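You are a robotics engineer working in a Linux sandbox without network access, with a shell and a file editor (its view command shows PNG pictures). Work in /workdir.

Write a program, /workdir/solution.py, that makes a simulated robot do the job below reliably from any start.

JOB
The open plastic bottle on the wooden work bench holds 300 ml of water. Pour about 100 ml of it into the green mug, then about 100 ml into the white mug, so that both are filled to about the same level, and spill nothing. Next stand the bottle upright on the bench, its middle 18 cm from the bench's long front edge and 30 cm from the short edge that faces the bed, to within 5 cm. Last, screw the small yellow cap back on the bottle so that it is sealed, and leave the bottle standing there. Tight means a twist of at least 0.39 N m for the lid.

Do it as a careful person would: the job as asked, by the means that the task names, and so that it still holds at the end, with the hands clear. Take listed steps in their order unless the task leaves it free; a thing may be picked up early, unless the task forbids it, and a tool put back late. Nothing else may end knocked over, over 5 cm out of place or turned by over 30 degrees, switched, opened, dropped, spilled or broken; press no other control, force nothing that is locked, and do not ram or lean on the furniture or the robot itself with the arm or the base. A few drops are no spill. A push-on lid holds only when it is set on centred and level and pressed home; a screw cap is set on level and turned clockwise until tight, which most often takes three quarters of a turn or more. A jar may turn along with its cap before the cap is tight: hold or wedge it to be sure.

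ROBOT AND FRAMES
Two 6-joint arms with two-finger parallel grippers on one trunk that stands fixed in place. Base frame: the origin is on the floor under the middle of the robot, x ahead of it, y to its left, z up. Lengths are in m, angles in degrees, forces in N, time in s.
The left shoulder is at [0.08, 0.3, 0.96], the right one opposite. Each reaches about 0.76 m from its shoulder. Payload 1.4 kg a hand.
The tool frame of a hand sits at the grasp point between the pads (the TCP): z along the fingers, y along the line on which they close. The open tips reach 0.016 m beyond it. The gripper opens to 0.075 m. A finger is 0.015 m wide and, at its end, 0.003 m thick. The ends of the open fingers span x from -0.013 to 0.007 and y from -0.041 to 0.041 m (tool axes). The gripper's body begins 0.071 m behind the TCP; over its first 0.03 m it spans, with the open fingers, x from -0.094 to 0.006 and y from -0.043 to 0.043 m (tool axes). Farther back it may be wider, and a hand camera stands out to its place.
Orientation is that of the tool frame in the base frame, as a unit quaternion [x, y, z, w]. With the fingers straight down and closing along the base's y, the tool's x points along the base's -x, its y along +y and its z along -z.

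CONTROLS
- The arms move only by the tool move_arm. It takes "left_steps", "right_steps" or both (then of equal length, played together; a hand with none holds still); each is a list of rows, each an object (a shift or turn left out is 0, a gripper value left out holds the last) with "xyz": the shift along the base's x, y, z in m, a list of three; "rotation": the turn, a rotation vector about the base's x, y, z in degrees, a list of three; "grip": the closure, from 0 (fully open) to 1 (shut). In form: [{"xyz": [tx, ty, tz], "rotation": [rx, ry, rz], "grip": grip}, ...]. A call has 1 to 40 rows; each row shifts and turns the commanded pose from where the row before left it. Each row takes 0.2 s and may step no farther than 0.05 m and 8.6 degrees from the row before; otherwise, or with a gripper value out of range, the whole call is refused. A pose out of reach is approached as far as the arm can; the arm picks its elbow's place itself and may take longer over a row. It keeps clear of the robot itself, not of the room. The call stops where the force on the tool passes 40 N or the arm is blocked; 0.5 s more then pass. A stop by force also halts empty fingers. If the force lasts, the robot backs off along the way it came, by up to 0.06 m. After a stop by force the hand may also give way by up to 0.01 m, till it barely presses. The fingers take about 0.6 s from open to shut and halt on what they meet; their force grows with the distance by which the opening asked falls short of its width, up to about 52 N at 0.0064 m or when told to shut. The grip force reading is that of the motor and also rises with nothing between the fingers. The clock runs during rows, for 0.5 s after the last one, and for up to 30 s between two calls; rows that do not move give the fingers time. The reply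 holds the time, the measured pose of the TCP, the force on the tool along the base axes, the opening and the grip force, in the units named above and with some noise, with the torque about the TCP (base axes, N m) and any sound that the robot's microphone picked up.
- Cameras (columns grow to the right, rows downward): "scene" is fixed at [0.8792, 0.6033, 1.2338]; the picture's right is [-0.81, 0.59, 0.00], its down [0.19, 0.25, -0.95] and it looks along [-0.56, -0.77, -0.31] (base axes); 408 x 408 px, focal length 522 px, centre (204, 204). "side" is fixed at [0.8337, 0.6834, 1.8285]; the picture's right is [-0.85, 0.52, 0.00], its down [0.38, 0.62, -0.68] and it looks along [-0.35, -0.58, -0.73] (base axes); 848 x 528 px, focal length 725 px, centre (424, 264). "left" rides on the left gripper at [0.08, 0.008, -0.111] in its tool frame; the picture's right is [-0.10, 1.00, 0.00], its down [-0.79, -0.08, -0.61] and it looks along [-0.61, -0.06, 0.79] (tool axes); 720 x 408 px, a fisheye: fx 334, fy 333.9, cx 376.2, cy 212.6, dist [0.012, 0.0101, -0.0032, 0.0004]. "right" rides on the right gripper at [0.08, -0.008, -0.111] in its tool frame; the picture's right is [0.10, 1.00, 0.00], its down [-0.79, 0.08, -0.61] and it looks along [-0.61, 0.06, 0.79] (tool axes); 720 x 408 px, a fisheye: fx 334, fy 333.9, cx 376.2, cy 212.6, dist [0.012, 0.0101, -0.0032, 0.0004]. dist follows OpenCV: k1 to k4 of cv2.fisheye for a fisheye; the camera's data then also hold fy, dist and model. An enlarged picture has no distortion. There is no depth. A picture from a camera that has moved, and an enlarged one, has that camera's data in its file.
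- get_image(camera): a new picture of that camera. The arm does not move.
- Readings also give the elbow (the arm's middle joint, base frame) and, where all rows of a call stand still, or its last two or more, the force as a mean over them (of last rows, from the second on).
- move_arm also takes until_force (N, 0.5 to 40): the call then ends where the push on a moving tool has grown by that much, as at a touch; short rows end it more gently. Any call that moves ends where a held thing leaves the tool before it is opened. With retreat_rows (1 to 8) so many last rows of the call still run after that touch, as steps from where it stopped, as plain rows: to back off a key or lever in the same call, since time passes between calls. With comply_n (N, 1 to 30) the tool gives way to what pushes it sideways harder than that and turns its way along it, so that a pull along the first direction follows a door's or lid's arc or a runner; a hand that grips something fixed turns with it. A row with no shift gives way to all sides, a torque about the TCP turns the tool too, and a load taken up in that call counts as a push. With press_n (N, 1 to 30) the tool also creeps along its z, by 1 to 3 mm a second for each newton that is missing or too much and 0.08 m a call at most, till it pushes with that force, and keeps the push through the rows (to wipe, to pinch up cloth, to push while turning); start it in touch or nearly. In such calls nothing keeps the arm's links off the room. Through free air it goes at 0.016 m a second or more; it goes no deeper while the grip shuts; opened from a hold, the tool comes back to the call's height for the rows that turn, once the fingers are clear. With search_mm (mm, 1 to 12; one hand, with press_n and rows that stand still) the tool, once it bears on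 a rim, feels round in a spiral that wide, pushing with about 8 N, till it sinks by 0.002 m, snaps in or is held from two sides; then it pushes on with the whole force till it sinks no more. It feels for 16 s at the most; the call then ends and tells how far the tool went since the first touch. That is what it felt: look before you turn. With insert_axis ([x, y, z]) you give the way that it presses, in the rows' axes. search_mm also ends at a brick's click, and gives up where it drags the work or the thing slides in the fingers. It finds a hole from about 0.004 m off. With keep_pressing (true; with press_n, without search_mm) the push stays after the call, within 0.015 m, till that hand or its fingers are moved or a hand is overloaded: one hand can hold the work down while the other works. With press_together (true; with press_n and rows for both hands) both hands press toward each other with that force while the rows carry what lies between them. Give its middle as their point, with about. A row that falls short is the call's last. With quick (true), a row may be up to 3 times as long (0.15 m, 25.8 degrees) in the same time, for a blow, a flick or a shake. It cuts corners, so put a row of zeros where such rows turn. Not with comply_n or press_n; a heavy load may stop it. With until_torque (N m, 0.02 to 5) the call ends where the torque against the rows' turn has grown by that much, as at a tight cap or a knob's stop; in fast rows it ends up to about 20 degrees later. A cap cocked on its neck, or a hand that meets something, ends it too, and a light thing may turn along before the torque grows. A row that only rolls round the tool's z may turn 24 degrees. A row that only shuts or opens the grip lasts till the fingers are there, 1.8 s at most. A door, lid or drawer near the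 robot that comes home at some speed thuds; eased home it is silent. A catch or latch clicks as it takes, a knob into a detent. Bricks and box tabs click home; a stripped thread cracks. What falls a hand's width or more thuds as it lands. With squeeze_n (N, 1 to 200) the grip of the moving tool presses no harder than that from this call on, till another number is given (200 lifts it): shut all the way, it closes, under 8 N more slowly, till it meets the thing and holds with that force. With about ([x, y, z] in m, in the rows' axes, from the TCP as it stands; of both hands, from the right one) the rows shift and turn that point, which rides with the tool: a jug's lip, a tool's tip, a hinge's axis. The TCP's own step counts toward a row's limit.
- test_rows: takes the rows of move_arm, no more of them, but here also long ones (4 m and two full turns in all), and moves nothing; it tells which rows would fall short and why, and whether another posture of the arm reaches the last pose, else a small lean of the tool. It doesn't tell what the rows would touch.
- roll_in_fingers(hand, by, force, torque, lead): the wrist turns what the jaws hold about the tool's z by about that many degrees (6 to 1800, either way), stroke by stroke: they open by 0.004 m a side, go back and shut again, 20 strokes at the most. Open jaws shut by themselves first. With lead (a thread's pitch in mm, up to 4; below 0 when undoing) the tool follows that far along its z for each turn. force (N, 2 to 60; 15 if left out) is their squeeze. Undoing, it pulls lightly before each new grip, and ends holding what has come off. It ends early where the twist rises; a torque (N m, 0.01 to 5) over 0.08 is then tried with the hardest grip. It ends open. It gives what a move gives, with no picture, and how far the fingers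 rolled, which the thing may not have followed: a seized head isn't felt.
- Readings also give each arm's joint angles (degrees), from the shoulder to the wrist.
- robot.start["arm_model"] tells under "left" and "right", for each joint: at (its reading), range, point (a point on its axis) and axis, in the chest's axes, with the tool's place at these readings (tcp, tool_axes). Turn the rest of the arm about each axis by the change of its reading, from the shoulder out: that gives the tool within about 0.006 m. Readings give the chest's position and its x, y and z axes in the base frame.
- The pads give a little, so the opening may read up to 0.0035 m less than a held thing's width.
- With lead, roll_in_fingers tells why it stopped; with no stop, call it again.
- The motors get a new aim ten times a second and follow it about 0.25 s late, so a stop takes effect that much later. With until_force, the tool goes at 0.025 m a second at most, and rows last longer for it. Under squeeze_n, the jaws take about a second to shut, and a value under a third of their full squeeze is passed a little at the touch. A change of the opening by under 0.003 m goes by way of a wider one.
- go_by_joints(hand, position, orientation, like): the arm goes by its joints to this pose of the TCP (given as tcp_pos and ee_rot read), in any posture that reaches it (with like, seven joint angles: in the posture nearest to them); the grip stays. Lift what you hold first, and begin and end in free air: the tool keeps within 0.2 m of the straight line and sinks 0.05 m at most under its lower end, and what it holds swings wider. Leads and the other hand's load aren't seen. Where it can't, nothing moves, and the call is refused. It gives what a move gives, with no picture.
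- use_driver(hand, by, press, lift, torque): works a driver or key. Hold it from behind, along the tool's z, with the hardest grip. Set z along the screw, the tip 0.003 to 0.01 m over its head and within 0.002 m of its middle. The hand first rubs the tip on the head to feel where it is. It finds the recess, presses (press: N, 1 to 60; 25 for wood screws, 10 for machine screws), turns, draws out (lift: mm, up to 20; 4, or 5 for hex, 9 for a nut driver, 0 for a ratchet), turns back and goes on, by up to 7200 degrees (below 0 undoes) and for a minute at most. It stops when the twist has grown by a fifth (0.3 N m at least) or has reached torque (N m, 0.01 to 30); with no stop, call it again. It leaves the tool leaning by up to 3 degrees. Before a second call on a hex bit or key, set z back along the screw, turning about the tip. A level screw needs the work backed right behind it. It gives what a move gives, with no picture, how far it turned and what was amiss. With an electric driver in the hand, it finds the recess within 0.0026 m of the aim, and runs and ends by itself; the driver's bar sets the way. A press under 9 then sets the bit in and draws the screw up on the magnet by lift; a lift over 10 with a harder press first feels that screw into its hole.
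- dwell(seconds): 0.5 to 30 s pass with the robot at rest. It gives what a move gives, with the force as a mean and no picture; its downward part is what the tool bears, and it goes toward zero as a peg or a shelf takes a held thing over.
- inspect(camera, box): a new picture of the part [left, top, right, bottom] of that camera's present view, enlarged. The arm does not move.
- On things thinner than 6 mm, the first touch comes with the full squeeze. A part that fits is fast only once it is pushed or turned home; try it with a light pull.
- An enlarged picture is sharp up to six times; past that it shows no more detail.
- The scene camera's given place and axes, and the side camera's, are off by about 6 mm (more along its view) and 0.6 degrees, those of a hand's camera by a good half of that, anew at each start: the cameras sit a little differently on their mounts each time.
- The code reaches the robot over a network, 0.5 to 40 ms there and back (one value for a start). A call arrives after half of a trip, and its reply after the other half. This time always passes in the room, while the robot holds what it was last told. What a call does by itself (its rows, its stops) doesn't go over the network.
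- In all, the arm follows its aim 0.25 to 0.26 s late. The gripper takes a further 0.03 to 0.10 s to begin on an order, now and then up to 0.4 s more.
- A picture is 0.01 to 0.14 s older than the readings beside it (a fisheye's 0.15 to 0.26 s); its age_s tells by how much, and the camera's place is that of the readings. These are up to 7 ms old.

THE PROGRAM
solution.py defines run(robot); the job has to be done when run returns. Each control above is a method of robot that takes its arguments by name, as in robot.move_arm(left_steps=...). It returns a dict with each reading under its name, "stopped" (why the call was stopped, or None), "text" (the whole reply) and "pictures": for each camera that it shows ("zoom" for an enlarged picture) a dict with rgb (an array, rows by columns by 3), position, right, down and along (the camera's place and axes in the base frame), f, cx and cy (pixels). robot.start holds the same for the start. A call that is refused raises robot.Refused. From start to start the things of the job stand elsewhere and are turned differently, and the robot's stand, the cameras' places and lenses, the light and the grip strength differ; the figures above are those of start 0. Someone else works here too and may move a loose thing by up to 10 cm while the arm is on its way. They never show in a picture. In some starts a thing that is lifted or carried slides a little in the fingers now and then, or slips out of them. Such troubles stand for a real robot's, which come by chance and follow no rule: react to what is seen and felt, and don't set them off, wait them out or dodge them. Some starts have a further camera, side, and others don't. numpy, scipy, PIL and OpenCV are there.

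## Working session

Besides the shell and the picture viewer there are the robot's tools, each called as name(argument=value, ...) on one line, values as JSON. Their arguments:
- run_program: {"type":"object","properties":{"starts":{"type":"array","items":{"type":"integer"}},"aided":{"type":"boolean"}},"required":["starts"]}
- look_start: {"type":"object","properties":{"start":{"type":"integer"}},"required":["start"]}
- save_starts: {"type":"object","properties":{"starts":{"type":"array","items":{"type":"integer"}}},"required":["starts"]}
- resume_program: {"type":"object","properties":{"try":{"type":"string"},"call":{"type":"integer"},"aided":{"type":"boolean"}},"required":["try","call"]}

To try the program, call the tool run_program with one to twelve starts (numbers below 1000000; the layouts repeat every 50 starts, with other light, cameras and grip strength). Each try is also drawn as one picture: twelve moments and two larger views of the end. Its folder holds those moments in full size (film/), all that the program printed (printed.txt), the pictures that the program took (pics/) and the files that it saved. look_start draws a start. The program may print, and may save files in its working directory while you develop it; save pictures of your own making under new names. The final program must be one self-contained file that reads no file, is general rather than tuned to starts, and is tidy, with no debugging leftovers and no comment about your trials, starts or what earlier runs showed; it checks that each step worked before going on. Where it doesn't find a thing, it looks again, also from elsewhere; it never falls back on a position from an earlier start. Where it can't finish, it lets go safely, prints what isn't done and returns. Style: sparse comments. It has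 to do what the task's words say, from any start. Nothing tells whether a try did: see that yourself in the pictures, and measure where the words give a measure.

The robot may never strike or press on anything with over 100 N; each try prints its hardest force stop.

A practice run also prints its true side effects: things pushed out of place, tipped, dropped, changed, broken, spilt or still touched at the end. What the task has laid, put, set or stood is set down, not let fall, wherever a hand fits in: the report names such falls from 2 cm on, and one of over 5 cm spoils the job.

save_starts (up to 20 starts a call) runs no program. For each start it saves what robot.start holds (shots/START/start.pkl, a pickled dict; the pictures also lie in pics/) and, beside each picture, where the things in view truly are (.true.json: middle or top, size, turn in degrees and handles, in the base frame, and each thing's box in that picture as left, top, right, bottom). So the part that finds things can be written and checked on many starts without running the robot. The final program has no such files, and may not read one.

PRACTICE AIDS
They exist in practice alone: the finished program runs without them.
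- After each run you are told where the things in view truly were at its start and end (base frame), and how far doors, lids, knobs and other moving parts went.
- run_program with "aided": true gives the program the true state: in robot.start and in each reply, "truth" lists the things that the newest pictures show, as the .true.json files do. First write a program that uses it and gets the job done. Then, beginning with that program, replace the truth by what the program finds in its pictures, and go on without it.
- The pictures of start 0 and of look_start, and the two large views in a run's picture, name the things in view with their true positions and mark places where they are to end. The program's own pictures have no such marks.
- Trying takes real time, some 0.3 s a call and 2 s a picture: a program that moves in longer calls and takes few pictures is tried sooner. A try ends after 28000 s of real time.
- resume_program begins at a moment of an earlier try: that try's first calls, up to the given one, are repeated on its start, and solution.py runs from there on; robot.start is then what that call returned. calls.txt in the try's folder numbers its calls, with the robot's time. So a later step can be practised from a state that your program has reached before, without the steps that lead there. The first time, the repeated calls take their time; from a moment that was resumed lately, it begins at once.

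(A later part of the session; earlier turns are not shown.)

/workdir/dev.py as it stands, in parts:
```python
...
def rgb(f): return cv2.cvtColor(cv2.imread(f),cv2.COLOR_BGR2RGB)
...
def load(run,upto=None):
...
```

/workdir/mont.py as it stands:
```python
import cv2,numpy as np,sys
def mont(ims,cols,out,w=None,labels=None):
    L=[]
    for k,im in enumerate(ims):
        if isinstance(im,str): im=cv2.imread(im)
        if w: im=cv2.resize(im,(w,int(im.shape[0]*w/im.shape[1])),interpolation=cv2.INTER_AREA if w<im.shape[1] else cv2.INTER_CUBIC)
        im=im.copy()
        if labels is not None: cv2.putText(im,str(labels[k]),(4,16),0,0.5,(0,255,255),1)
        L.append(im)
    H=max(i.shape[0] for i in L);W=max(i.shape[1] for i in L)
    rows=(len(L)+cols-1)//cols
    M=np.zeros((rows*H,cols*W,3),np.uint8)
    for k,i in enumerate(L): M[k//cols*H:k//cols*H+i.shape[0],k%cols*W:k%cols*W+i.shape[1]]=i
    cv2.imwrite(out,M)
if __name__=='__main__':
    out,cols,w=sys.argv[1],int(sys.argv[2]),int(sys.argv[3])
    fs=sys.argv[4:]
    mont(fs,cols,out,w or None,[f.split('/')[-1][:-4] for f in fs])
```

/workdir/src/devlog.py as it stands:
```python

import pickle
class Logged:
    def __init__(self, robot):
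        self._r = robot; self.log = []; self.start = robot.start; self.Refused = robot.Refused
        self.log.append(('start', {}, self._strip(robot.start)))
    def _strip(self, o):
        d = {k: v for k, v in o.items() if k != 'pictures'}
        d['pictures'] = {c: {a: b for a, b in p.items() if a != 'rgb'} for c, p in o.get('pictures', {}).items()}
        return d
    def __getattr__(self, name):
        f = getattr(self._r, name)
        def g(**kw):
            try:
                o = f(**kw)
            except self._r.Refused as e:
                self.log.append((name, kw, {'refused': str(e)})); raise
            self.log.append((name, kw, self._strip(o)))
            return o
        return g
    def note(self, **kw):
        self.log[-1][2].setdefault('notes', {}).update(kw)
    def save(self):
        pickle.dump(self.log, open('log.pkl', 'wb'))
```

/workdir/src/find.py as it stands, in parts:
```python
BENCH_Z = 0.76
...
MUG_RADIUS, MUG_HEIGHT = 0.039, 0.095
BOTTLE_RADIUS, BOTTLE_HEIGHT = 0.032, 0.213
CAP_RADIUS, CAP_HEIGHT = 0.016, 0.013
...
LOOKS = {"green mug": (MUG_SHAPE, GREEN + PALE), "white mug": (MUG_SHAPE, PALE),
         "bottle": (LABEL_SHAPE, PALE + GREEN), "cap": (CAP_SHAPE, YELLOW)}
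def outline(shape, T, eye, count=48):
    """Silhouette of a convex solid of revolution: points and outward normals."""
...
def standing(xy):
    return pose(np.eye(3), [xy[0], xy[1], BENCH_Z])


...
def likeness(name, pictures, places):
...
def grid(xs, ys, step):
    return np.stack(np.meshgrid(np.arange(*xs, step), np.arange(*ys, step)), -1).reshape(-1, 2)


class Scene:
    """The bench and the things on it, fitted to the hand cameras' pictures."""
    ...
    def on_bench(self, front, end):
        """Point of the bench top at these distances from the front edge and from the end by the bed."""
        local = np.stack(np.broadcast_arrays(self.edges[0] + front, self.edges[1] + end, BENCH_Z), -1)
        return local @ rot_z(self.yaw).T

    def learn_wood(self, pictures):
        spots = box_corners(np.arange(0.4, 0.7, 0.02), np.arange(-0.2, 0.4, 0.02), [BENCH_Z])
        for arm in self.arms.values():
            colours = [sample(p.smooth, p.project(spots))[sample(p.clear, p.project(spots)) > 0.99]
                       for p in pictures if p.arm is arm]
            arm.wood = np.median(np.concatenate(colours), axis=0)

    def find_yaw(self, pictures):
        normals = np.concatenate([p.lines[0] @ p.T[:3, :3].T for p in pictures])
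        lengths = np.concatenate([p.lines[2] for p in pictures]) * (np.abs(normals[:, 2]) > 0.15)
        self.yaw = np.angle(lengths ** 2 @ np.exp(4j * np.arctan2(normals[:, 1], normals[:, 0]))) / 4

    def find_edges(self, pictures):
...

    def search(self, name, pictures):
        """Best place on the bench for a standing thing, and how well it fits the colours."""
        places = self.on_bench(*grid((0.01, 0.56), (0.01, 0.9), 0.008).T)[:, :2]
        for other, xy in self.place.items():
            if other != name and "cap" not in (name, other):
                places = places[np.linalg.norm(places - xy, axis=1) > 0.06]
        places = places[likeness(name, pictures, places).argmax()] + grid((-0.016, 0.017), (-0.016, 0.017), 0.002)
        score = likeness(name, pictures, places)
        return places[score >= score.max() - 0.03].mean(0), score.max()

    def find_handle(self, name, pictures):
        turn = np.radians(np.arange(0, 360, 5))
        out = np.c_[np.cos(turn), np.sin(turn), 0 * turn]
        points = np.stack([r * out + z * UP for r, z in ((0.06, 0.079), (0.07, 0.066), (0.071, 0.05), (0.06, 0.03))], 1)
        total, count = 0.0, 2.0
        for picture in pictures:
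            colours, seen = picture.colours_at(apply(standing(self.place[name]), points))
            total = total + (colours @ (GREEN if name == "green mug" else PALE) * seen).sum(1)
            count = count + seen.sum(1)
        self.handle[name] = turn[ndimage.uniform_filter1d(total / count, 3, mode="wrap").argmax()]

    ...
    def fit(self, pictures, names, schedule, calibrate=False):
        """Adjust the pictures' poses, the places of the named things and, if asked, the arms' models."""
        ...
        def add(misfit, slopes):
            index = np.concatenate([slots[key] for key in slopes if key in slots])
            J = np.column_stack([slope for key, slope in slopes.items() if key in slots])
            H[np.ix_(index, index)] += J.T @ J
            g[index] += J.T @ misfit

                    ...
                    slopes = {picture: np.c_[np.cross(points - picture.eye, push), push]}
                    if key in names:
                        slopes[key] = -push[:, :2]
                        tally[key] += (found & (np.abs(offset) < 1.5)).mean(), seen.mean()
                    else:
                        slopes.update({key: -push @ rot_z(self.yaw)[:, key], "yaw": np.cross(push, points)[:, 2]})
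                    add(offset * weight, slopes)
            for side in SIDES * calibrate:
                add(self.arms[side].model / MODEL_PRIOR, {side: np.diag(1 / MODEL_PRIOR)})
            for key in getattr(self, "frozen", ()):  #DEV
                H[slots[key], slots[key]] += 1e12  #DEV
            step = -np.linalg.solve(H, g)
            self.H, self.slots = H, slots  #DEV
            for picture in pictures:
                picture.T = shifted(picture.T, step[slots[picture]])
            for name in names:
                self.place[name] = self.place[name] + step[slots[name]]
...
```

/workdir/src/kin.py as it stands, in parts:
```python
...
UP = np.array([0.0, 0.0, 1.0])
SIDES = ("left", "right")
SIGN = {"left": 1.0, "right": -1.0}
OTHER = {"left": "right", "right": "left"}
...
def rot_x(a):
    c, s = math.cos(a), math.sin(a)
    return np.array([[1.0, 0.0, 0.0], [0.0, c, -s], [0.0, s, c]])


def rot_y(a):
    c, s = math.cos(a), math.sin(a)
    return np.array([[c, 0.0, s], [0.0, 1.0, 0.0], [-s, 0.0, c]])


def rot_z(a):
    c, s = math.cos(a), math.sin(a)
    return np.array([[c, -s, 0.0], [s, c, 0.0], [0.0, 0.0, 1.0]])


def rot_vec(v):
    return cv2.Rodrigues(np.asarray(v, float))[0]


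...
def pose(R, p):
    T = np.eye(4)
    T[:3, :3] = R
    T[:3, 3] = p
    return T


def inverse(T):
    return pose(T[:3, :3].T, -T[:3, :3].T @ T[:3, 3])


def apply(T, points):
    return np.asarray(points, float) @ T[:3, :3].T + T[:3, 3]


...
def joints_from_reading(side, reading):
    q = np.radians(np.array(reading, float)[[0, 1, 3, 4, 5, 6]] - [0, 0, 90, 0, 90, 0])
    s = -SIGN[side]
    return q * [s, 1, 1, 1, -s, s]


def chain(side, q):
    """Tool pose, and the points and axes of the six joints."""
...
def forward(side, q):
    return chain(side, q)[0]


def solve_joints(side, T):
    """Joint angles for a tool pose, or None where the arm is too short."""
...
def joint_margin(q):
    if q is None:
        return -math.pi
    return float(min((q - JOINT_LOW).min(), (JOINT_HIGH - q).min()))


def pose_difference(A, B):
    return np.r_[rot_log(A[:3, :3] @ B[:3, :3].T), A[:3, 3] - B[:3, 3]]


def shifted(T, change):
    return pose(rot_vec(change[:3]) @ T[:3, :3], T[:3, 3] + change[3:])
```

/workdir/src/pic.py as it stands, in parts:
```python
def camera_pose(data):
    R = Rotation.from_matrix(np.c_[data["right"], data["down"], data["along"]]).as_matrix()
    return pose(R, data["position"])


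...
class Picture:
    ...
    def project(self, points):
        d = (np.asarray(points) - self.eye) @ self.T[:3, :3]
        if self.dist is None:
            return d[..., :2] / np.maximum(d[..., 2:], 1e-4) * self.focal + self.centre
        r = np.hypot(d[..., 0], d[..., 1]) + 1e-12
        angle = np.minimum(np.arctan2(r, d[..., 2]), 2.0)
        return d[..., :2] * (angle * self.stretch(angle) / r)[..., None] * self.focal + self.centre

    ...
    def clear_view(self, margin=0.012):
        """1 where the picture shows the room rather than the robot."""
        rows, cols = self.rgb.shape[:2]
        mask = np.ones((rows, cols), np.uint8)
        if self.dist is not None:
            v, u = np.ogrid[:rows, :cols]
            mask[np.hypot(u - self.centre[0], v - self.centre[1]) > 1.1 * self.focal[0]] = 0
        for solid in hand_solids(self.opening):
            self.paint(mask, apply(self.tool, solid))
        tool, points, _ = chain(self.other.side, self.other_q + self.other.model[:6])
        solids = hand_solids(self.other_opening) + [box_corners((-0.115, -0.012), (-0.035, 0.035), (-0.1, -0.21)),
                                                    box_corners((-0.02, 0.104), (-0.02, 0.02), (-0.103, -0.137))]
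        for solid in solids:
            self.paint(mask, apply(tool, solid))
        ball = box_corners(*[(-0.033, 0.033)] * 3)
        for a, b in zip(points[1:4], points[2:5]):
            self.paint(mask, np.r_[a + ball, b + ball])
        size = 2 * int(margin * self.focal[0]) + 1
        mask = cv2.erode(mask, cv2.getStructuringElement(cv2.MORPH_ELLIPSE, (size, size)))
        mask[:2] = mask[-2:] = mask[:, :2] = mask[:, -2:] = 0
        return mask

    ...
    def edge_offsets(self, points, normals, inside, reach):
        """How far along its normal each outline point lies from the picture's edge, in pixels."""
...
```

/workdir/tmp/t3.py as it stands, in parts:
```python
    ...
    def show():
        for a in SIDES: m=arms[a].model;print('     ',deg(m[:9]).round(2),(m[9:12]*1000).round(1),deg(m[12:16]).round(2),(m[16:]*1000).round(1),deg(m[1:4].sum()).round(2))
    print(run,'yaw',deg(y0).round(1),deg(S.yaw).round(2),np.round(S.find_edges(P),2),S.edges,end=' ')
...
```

```bash
cd /workdir; cat > src/arm.py <<'E'


JOINT_PLAY = np.radians([0.14, 0.03, 0.03, 0.03, 0.05, 0.04])
JOINT_SAG = np.radians([0.0, 0.04, 0.055, 0.28, 0.6, 0.4])
# Spread of an arm model's parameters: joint offsets, camera turn, camera shift, base shift.
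MODEL_PRIOR = np.r_[np.radians([0.4, 0.4, 0.4, 2.5, 2.5, 2.5, 0.22, 0.22, 0.22]), 0.003, 0.003, 0.006, [0.02] * 3]


class Arm:
    """One arm: what its motors read, and a fitted model of where its hand truly is."""

    def __init__(self, side, start):
        self.side = side
        self.model = np.zeros(len(MODEL_PRIOR))
        self.load = (0.0, np.zeros(3))
        self.held = np.zeros((0, 4))
        self.wood = None
        self.play = np.zeros(6)
        self.q = joints_from_reading(side, start[side + "_joint angles"])
        self.read(start)
        self.aim = self.q.copy()
        self.start_torque = self.gravity_torque(self.q, self.load)
        tool, points, axes = chain(side, self.q)
        self.given_mount = inverse(tool) @ camera_pose(start["pictures"][side])
        fingertip_error = np.c_[np.cross(axes, tool[:3, 3] - points).T, np.zeros((3, 6)), np.eye(3)]
        self.prior = np.r_[np.diag(1 / MODEL_PRIOR), fingertip_error / 0.003]

    def read(self, reply, passed=()):
        side = self.side
        q = joints_from_reading(side, reply[side + "_joint angles"])
        T, points, axes = chain(side, q)
        J = np.cross(axes, T[:3, 3] - points).T
        q = q + J.T @ np.linalg.solve(J @ J.T + 0.05 * np.eye(3), reply[side + "_tcp_pos"] - T[:3, 3])
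        for step in [np.where(np.abs(p - q) > 0.02, p, np.nan) for p in passed] + [q]:
            step = np.where(np.isnan(step), self.q, step)
            self.play = np.clip(self.play - (step - self.q), -JOINT_PLAY, JOINT_PLAY)
            self.q = step
        self.opening = reply[side + "_grip_width"]
        self.squeeze = reply[side + "_grasp_force"]
        self.force = np.array(reply[side + "_ft_force"], float)
        self.torque = np.array(reply[side + "_wrist_torque"], float)

    def gravity_torque(self, q, load):
        T, P, axes = chain(self.side, q)
        masses = np.array([1.2, 1.0, 0.45, 0.4, 0.7, load[0]])
        centres = np.array([(P[1] + P[2]) / 2, (P[2] + P[3]) / 2, (P[3] + P[4]) / 2, P[4],
                            P[4] + 0.07 * axes[5], apply(T, load[1])])
        levers = np.array([masses[max(j - 1, 0):] @ (centres[max(j - 1, 0):] - P[j]) for j in range(6)])
        return 9.81 * (levers[:, 0] * axes[:, 1] - levers[:, 1] * axes[:, 0])

    def joint_error(self, q, load):
        return self.model[:6] + JOINT_SAG * (self.gravity_torque(q, load) - self.start_torque)

    def motor_angles(self, joints):
        return joints - self.joint_error(joints - self.model[:6], self.load)

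    def tool_at(self, joints):
        return pose(np.eye(3), self.model[12:]) @ forward(self.side, joints)

    def joints_for(self, tool):
        return solve_joints(self.side, pose(np.eye(3), -self.model[12:]) @ tool)

    @property
    def joints(self):
        return self.q + self.joint_error(self.q, self.load) + self.play

    @property
    def aimed_joints(self):
        return self.aim + self.joint_error(self.aim, self.load)

    @property
    def tool(self):
        return self.tool_at(self.joints)

    @property
    def mount_error(self):
        return pose(rot_vec(self.model[6:9]), self.model[9:12])

    @property
    def mount(self):
        return self.given_mount @ self.mount_error

    def bearing(self, point):
        return math.atan2(point[1] - 0.3 * SIGN[self.side], point[0] - 0.06)

    def camera(self, picture):
        """True pose of the camera for a picture, and its derivative by the model's parameters."""
        joints = picture.q + self.joint_error(picture.q, picture.load) + picture.play
        tool, points, axes = chain(self.side, joints)
        T = tool @ inverse(forward(self.side, picture.q)) @ picture.given @ self.mount_error
        J = np.zeros((6, len(MODEL_PRIOR)))
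        J[:, :6] = np.c_[axes, np.cross(axes, T[:3, 3] - points)].T
        J[:3, 6:9] = J[3:, 9:12] = T[:3, :3]
        J[3:, 12:] = np.eye(3)
        T[:3, 3] += self.model[12:]
        return T, J
E
python3 - <<'E'
s=open('src/find.py').read()
s=s.replace("add(self.arms[side].model / MODEL_PRIOR, {side: np.diag(1 / MODEL_PRIOR)})","add(self.arms[side].prior @ self.arms[side].model, {side: self.arms[side].prior})")
a=s.index("    def search(self");b=s.index("    def find_handle")
s=s[:a]+'''    def agreement(self, name, xy, pictures, slack):
        """Share of a thing's outline that lies on matching edges if it stands at xy, give or take slack."""
        shape, inside = LOOKS[name]
        hits, shown = 0.0, 0.0
        for picture in pictures:
            points, normals = outline(shape, standing(xy), picture.eye)
            pixels = slack * picture.focal[0] / np.linalg.norm(points[0] - picture.eye)
            for reach in (math.ceil(pixels), math.ceil(pixels / 2) + 1):
                offset, pixel, seen, found = picture.edge_offsets(points, normals, inside, reach)
                J = normals * (found / (1 + (2 * offset / reach) ** 2))[:, None]
                points = points + np.linalg.solve(J.T @ normals + np.eye(3), J.T @ (offset * pixel))
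            offset, _, seen, found = picture.edge_offsets(points, normals, inside, 3)
            hits += (found & (np.abs(offset) < 1.5)).mean()
            shown += seen.mean()
        return hits / (shown + 0.3)

    def search(self, name, pictures):
        """Put a standing thing where colours and outline fit best; return how well the outline fits."""
        places = self.on_bench(*grid((0.01, 0.56), (0.01, 0.9), 0.008).T)[:, :2]
        for other, xy in self.place.items():
            if other != name and "cap" not in (name, other):
                places = places[np.linalg.norm(places - xy, axis=1) > 0.05]
        scores = likeness(name, pictures, places)
        best = 0.0
        for _ in range(4):
            peak = places[scores.argmax()]
            scores[np.linalg.norm(places - peak, axis=1) < 0.04] = -1
            near = peak + grid((-0.012, 0.013), (-0.012, 0.013), 0.002)
            fine = likeness(name, pictures, near)
            xy = near[fine >= fine.max() - 0.03].mean(0)
            share = self.agreement(name, xy, pictures, 0.012)
            if share > best:
                best, self.place[name] = share, xy
        return best

'''+s[b:]
open('src/find.py','w').write(s)
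s=open('src/pic.py').read()
s=s.replace("        tool, points, _ = chain(self.other.side, self.other_q + self.other.model[:6])\n","        joints = self.other_q + self.other.model[:6]\n        tool, points = self.other.tool_at(joints), chain(self.other.side, joints)[1]\n")
open('src/pic.py','w').write(s)
E
cat > src/plan.py <<'E'


HOME = np.radians([0, 16, -17, 82, 0, 0])
JOINT_RESERVE = math.radians(2.5)


class Trouble(Exception):
    pass


def hand_balls(opening):
    """Balls (x, y, z, radius) in the tool frame that cover a gripper and its camera."""
    half = opening / 2
    finger = [(-0.002, 0.002, 0.009, 0.009), (-0.008, 0.006, -0.008, 0.012), (-0.01, 0.012, -0.028, 0.015),
              (-0.01, 0.016, -0.05, 0.018), (-0.04, 0.016, -0.05, 0.018), (-0.075, 0.016, -0.064, 0.016)]
    return np.array([(x, s * (half + y), z, r) for x, y, z, r in finger for s in (-1, 1)]
                    + [(x, y, -0.088, 0.025) for x in (-0.016, -0.072) for y in (-0.028, 0.028)]
                    + [(-0.044, 0, z, 0.035) for z in (-0.12, -0.16, -0.2)]
                    + [(x, 0, -0.12, 0.013) for x in (0.0, 0.02, 0.04, 0.06)] + [(0.087, 0, -0.12, 0.024)])


FINGER_BALLS = 12


def arm_balls(arm, joints, opening=None):
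    tool, points, axes = chain(arm.side, joints)
    local = np.r_[hand_balls(arm.opening if opening is None else opening), arm.held]
    links = np.r_[np.linspace(points[2], points[3], 5), [points[4] + 0.06 * axes[4], points[3] + 0.04 * axes[4]]]
    centres = np.r_[apply(tool, local[:, :3]), links] + arm.model[12:]
    return centres, np.r_[local[:, 3], [0.044] * len(links)]


def gap_to_box(points, low, high):
    out = np.maximum(np.array(low) - points, points - np.array(high))
    return np.linalg.norm(out.clip(0), axis=1) + out.max(1).clip(None, 0)


def gap_to_post(points, xy, radius, height):
    flat = np.c_[np.linalg.norm(points[:, :2] - xy, axis=1), points[:, 2]]
    return gap_to_box(flat, (-1, 0), (radius, BENCH_Z + height))


def blend(A, B, count):
    change = pose_difference(B, A)
    return [shifted(A, change * t) for t in np.linspace(0, 1, count + 1)[1:]]


def straight(*poses):
    """Poses about 1.5 cm or 5 degrees apart along straight lines through the given ones."""
    out = [poses[0]]
    for A, B in zip(poses, poses[1:]):
        change = pose_difference(B, A)
        out += blend(A, B, 1 + int(max(np.linalg.norm(change[:3]) / 0.09, np.linalg.norm(change[3:]) / 0.015)))
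    return out


def raised(T, height):
    return pose(T[:3, :3], T[:3, 3] + height * UP)


class Body:
    """Moves the arms along paths of true joint angles and takes the hand cameras' pictures."""

    def __init__(self, robot):
        self.robot = robot
        self.arms = {side: Arm(side, robot.start) for side in SIDES}
        self.scene = Scene(self.arms)
        self.reply = robot.start

    def other(self, arm):
        return self.arms[OTHER[arm.side]]

    def send(self, aims, grip=None, **options):
        """Play motor angles, one row each; return why the move was stopped, or None."""
        count = len(next(iter(aims.values())))
        for first in range(0, count, 40):
            rows = {}
            for arm, angles in aims.items():
                poses = [forward(arm.side, q) for q in [arm.aim, *angles[first:first + 40]]]
                steps = [pose_difference(B, A) for A, B in zip(poses, poses[1:])]
                rows[arm.side + "_steps"] = [{"xyz": s[3:].tolist(), "rotation": np.degrees(s[:3]).tolist(),
                                              **({} if grip is None else {"grip": float(grip)})} for s in steps]
            self.reply = self.robot.move_arm(**rows, **options)
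            stopped = self.reply["stopped"]
            for arm in self.arms.values():
                played = aims[arm][first:first + 40] if arm in aims and not stopped else []
                arm.read(self.reply, played)
                if arm in aims:
                    arm.aim = arm.q.copy() if stopped else np.array(played[-1])
            self.robot.note(aim={a: self.arms[a].aim for a in SIDES}, tool={a: self.arms[a].tool for a in SIDES})  #DEV
            if stopped:
                return stopped
        return None

    def follow(self, paths, speed=1.0, grip=None, **options):
        """Ease along paths of true joint angles, both arms together if both have one."""
        tracks = {}
        for arm, path in paths.items():
            angles = np.array([arm.aim] + [arm.motor_angles(q) for q in path])
            effort = (np.abs(np.diff(angles, axis=0)) @ [1.5, 1.2, 1.0, 0.8, 0.8, 0.8]) / (0.1 * speed)
            tracks[arm] = angles, np.r_[0, np.cumsum(effort + 1e-9)]
        count = max(1, int(0.6 * max(effort[-1] for _, effort in tracks.values())))
        while True:
            pace = np.minimum(np.minimum(np.arange(count), np.arange(count)[::-1]) + 1, 3)
            share = np.cumsum(pace) / pace.sum()
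            aims = {arm: np.array([np.interp(share * effort[-1], effort, column) for column in angles.T]).T
                    for arm, (angles, effort) in tracks.items()}
            poses = [[forward(arm.side, q) for q in [arm.aim, *angles]] for arm, angles in aims.items()]
            steps = np.array([pose_difference(B, A) for line in poses for A, B in zip(line, line[1:])])
            excess = (np.linalg.norm(steps.reshape(-1, 2, 3), axis=2) / [0.145, 0.045]).max() / speed
            if excess <= 1:
                return self.send(aims, grip, **options)
            count = math.ceil(count * excess)

    def move(self, arm, path, speed=1.0, grip=None):
        stopped = self.follow({arm: path}, speed, grip)
        if stopped:
            raise Trouble(f"the {arm.side} arm was stopped: {stopped}")

    def settle(self, arm, tool, within=0.001, tries=5):
        """Correct the command until the soft joints have truly brought the tool to its pose."""
        wanted = arm.joints_for(tool)
        for _ in range(tries):
            miss = pose_difference(tool, arm.tool)
            if wanted is None or max(np.linalg.norm(miss[3:]), 0.2 * np.linalg.norm(miss[:3])) < within:
                return
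            nominal = arm.motor_angles(wanted)
            self.send({arm: [np.clip(arm.aim + 0.9 * (wanted - arm.joints), nominal - 0.09, nominal + 0.09)]})

    def set_grip(self, arm, opening, **options):
        self.send({arm: [arm.aim] * 2}, float(np.clip(1 - opening / 0.075, 0, 1)), **options)

    def wait(self, seconds):
        self.reply = self.robot.dwell(seconds=seconds)
        for arm in self.arms.values():
            arm.read(self.reply)

    def picture(self, arm):
        return Picture(self.robot.get_image(camera=arm.side)["pictures"][arm.side], arm, self.other(arm))

    def close_up(self, arm, point, radius):
        data = self.robot.start["pictures"][arm.side]
        lens = Picture(data, arm, self.other(arm))
        lens.T = arm.tool @ arm.mount
        rows, cols = lens.rgb.shape[:2]
        half = min(radius * lens.focal[0] / np.linalg.norm(point - lens.eye), rows / 2 - 1)
        centre = np.clip(lens.project(point), half, [cols - half, rows - half])
        reply = self.robot.inspect(camera=arm.side, box=np.r_[centre - half, centre + half].round().tolist())
        return Picture(reply["pictures"]["zoom"], arm, self.other(arm))

    def clearance(self, arm, joints, ignore=(), opening=None, other_joints=None):
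        """Smallest gap between an arm, with what it holds, and everything else."""
        scene, other = self.scene, self.other(arm)
        centres, radii = arm_balls(arm, joints, opening)
        local = (centres - scene.on_bench(0, 0)) @ rot_z(scene.yaw)
        gaps = {"bench": local[:, 2] + 0.01,
                "drawers": gap_to_box(local, (0.45, 0.0, 0.0), (1.0, 0.34, 0.21)),
                "back of the bench": gap_to_box(local, (0.56, -1.0, 0.0), (1.0, 2.0, 2.0)),
                "stand": gap_to_box(centres, (-1.0, -0.45, 0.0), (0.16, 0.45, 0.92)),
                "mast": gap_to_post(centres, (0.0, 0.0), 0.05, 2.0)}
        for name, xy in scene.place.items():
            if name == "bottle":
                gaps[name] = np.minimum(gap_to_post(centres, xy, BOTTLE_RADIUS, 0.16),
                                        gap_to_post(centres, xy, 0.019, BOTTLE_HEIGHT + 0.004))
            elif name == "cap":
                gaps[name] = gap_to_post(centres, xy, CAP_RADIUS, CAP_HEIGHT)
            elif name in scene.handle:
                handle = xy + 0.058 * rot_z(scene.handle[name])[:2, 0]
                gaps[name] = np.minimum(gap_to_post(centres, xy, MUG_RADIUS, MUG_HEIGHT),
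                                        gap_to_post(centres, handle, 0.02, 0.085))
            else:
                gaps[name] = gap_to_post(centres, xy, 0.078, MUG_HEIGHT)
        if "other arm" not in ignore:
            theirs, sizes = arm_balls(other, other.q + other.model[:6] if other_joints is None else other_joints)
            gaps["other arm"] = (np.linalg.norm(centres[:, None] - theirs, axis=2) - sizes).min(1) - 0.01
        return min(float((gap - radii).min()) for name, gap in gaps.items() if name not in ignore)

    def reserve(self, arm, joints):
        return -math.pi if joints is None else joint_margin(joints - arm.model[:6])

    def trace(self, arm, poses):
        """Joint angles for a list of tool poses, or None if one of them is out of reach."""
        path = []
        for T in poses:
            path.append(arm.joints_for(T))
            if self.reserve(arm, path[-1]) < (JOINT_RESERVE if len(path) > 3 else 0):
                return None
        return path

    def is_clear(self, arm, path, gap=0.02, ignore=()):
        """Whether a path keeps the gap, or near its ends at least the gap that they have."""
        ends = [self.clearance(arm, q, ignore) - 0.004 for q in (path[0], path[-1])]
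        for k, q in enumerate(path):
            needed = min(gap, ends[0] + 0.002 * k, ends[1] + 0.002 * (len(path) - 1 - k))
            if self.clearance(arm, q, ignore) < needed:
                return False
        return True

    def route(self, arm, goal):
        """A clear way by the joints, straight or over one or two other postures."""
        start = arm.joints
        lifts = [[q] + [j for j in (arm.joints_for(raised(arm.tool_at(q), h)) for h in (0.06, 0.12, 0.2))
                        if self.reserve(arm, j) > JOINT_RESERVE] for q in (start, goal)]
        options = [[a, b] for a in lifts[0] for b in lifts[1]]
        options += [[a, HOME, b] for a, b in options]
        chance = np.random.default_rng(0)
        for k in range(300):
            via = (start + goal) / 2 + chance.normal(0, 0.15 + k / 500, 6)
            if self.reserve(arm, via) > JOINT_RESERVE:
                options.append([lifts[0][k % len(lifts[0])], via, lifts[1][k // 4 % len(lifts[1])]])
        options = [np.array([start, *vias, goal]) for vias in options]
        for corners in sorted(options, key=lambda c: np.linalg.norm(np.diff(c, axis=0), axis=1).sum()):
            path = [start] + [q for a, b in zip(corners, corners[1:])
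                              for q in np.linspace(a, b, 1 + math.ceil(np.abs(b - a).max() / 0.05))[1:]]
            if self.is_clear(arm, path):
                return path
        raise Trouble(f"the {arm.side} arm has no clear way")

    def go(self, arm, goal, grip=None):
        self.move(arm, self.route(arm, goal)[1:] or [goal], grip=grip)

    def view_posture(self, arm, eye, target, roll=0.0, high=0.2):
        """Joint angles that put the hand camera at eye, with the target clear of the fingers."""
        d = np.asarray(target) - eye
        look = rot_z(math.atan2(d[1], d[0])) @ rot_y(math.atan2(-d[2], math.hypot(d[0], d[1])))
        camera = look @ rot_x(roll) @ rot_y(-high) @ np.array([[0.0, 0, 1], [1, 0, 0], [0, 1, 0]])
        return arm.joints_for(pose(camera, eye) @ inverse(arm.mount))
E
cat > tmp/exp3.py <<'E'

SURVEY = {
    "left": [[-12, -26, 7, 82, 24, 24], [-75, -30, 6, 77, 48, 73], [-63, -72, 55, 38, 44, 110], [-24, -3, 17, 36, 36, 111], [29, 25, -42, 79, -31, 111], [40, -32, 21, 64, -21, 82], [40, -57, 48, 49, -59, -103], [-19, -10, 8, 69, -35, -18]],
    "right": [[59, -17, 9, 79, -34, 5], [51, -18, 22, 43, -57, -97], [97, -51, 30, 80, -71, -73], [-5, -57, 35, 60, -4, -75], [-16, 29, -42, 74, 18, -98], [-40, -1, 3, 63, 33, -102], [-12, -31, 21, 80, 41, -33], [-6, 4, 2, 81, 48, 37]]}
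def run(robot):
    np.set_printoptions(precision=4,suppress=True,linewidth=170)
    robot=Logged(robot)
    try: main(robot)
    finally: robot.save()
def survey(B):
    arms=B.arms;S=B.scene;P=[]
    B.follow({a:B.trace(a,straight(a.tool,raised(a.tool,0.09)))+[HOME] for a in arms.values()})
    P+=[B.picture(a) for a in arms.values()]
    for k in range(8):
        B.follow({a:[np.radians(SURVEY[s][k])] for s,a in arms.items()})
        P+=[B.picture(a) for a in arms.values()]
    S.learn_wood(P);S.find_yaw(P);S.fit(P,[],[60,60,40,40,30,20,20,10,10,5,5,3],True);S.find_edges(P)
    print([round(S.search(n,P),2) for n in LOOKS])
    S.fit(P,list(LOOKS),[12,12,8,8,5,5,3,3,3],True)
    for n in list(LOOKS)[:2]: S.find_handle(n,P)
    print(*S.place.values())
    return P
E
cp tmp/exp3.py tmp/base.py; cat > tmp/exp3.py <<'E'
def main(robot):
    B=Body(robot);arms=B.arms;S=B.scene
    survey(B)
    for side,name,z,dist,elev,r in [('right','bottle',0.11,0.25,5,0.125),('right','bottle',0.2,0.19,0,0.035),('right','bottle',0.04,0.25,12,0.06),('right','white mug',0.05,0.25,35,0.08),('right','white mug',0.05,0.22,68,0.06),('left','cap',0.006,0.19,25,0.035),('left','green mug',0.05,0.22,10,0.08)]:
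        a=arms[side];X=np.r_[S.place[name],BENCH_Z+z];best=(-1,None)
        for dy in np.radians(np.arange(-90,91,10)):
          for roll in (0,-1.6,1.6):
            eye=X-dist*(rot_z(a.bearing(X)+dy)@rot_y(math.radians(elev)))[:,0]
            q=B.view_posture(a,eye,X,roll,0.15)
            if B.reserve(a,q)>0.06:
                c=min(B.clearance(a,q),0.03)-0.002*abs(dy)-0.002*abs(roll)
                if c>best[0]: best=(c,q)
        if best[0]<0.01: print('no view',name,z);continue
        B.go(a,best[1]);B.settle(a,a.tool_at(best[1]),0.0004,7)
        B.picture(a);B.close_up(a,X,r)
        robot.note(want=a.tool_at(best[1]))
E
cat > build.sh <<'E'
#!/bin/bash
cd /workdir; cat src/kin.py src/arm.py src/pic.py src/find.py src/plan.py src/devlog.py "$@" > solution.py; python3 -m py_compile solution.py
E
chmod +x build.sh; ./build.sh tmp/base.py tmp/exp3.py
sed -i 's/,deg(m\[12:16\]).round(2),(m\[16:\]/,(m[12:]/' tmp/t3.py; timeout 400 python3 tmp/t3.py runs/006_* runs/005_start0 | grep -v '^      \|handle'
```

```text
runs/006_start2 yaw 0.9 -0.02 [0.71 0.59] [ 0.232 -0.248] Traceback (most recent call last):
  File "/workdir/tmp/t3.py", line 11, in <module>
    S.place[n],sc=S.search(n,P);print(n[0],(1000*(S.place[n]-truth[KEY[n]]['xy'])).round(),round(sc,2),end=' ')
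    ^^^^^^^^^^^^^
TypeError: cannot unpack non-iterable numpy.float64 object
```

run_program(starts=[10], aided=true)

```text
start 10: the program ran to its end; ended at 91 s after 82 calls; force stops 0; side effects: none; picture: runs/007_start10/film.png
truly, at the start (base frame, m): water bottle middle [0.563, 0.071, 0.866], turned -37.0 degrees; mug middle [0.477, 0.252, 0.807], turned 98.0 degrees; mug middle [0.571, -0.222, 0.807], turned 59.0 degrees; front of the bench top [0.46, 0.4, 0.76], turned -90.0 degrees; purple sleep mask middle [0.701, 0.23, 0.763], its own corners [[0.669, 0.305, 0.763], [0.641, 0.174, 0.763], [0.728, 0.158, 0.763], [0.755, 0.285, 0.763]], 91% lying open; purple sleep mask middle [0.696, 0.5, 0.763], its own corners [[0.64, 0.56, 0.763], [0.659, 0.428, 0.763], [0.746, 0.441, 0.763], [0.728, 0.57, 0.763]], 91% lying open; lid middle [0.69, 0.03, 0.766], turned -90.0 degrees
truly, at the end (base frame, m): water bottle middle [0.563, 0.071, 0.866], turned -37.0 degrees; mug middle [0.477, 0.252, 0.807], turned 98.0 degrees; mug middle [0.571, -0.222, 0.807], turned 59.0 degrees; front of the bench top [0.46, 0.4, 0.76], turned -90.0 degrees; right bench drawer middle [0.578, 0.179, 0.646], slid to 0.0 (shut 0.0, open 0.39); purple sleep mask middle [0.701, 0.23, 0.763], its own corners [[0.669, 0.305, 0.763], [0.641, 0.174, 0.763], [0.728, 0.158, 0.763], [0.755, 0.285, 0.763]], 91% lying open; lid middle [0.69, 0.03, 0.766], turned -90.0 degrees; purple sleep mask middle [0.696, 0.5, 0.763], its own corners [[0.64, 0.56, 0.763], [0.659, 0.428, 0.763], [0.746, 0.441, 0.763], [0.728, 0.57, 0.763]], 91% lying open
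truly, parts that move: right bench drawer slides from 0 (shut) to 390 (open) mm: 0 at the start, 0 to 0 on the way, 0 at the end
[np.float64(0.86), np.float64(0.86), np.float64(0.61), np.float64(0.48)]
[0.4819 0.2349] [ 0.5635 -0.2399] [0.5665 0.0695] [0.6913 0.0272]
no view cap 0.006
```

```bash
cd /workdir && ls && wc -l src/*.py tmp/base.py tmp/exp3.py dev.py && cat build.sh
```

```text
__pycache__
build.sh
dev.py
lay.py
mont.py
pics
runs
shots
solution.py
src
start0
tmp
   96 src/arm.py
   24 src/devlog.py
  237 src/find.py
  134 src/kin.py
  167 src/pic.py
  227 src/plan.py
   22 tmp/base.py
   16 tmp/exp3.py
   43 dev.py
  966 total
#!/bin/bash
cd /workdir; cat src/kin.py src/arm.py src/pic.py src/find.py src/plan.py src/devlog.py "$@" > solution.py; python3 -m py_compile solution.py
```

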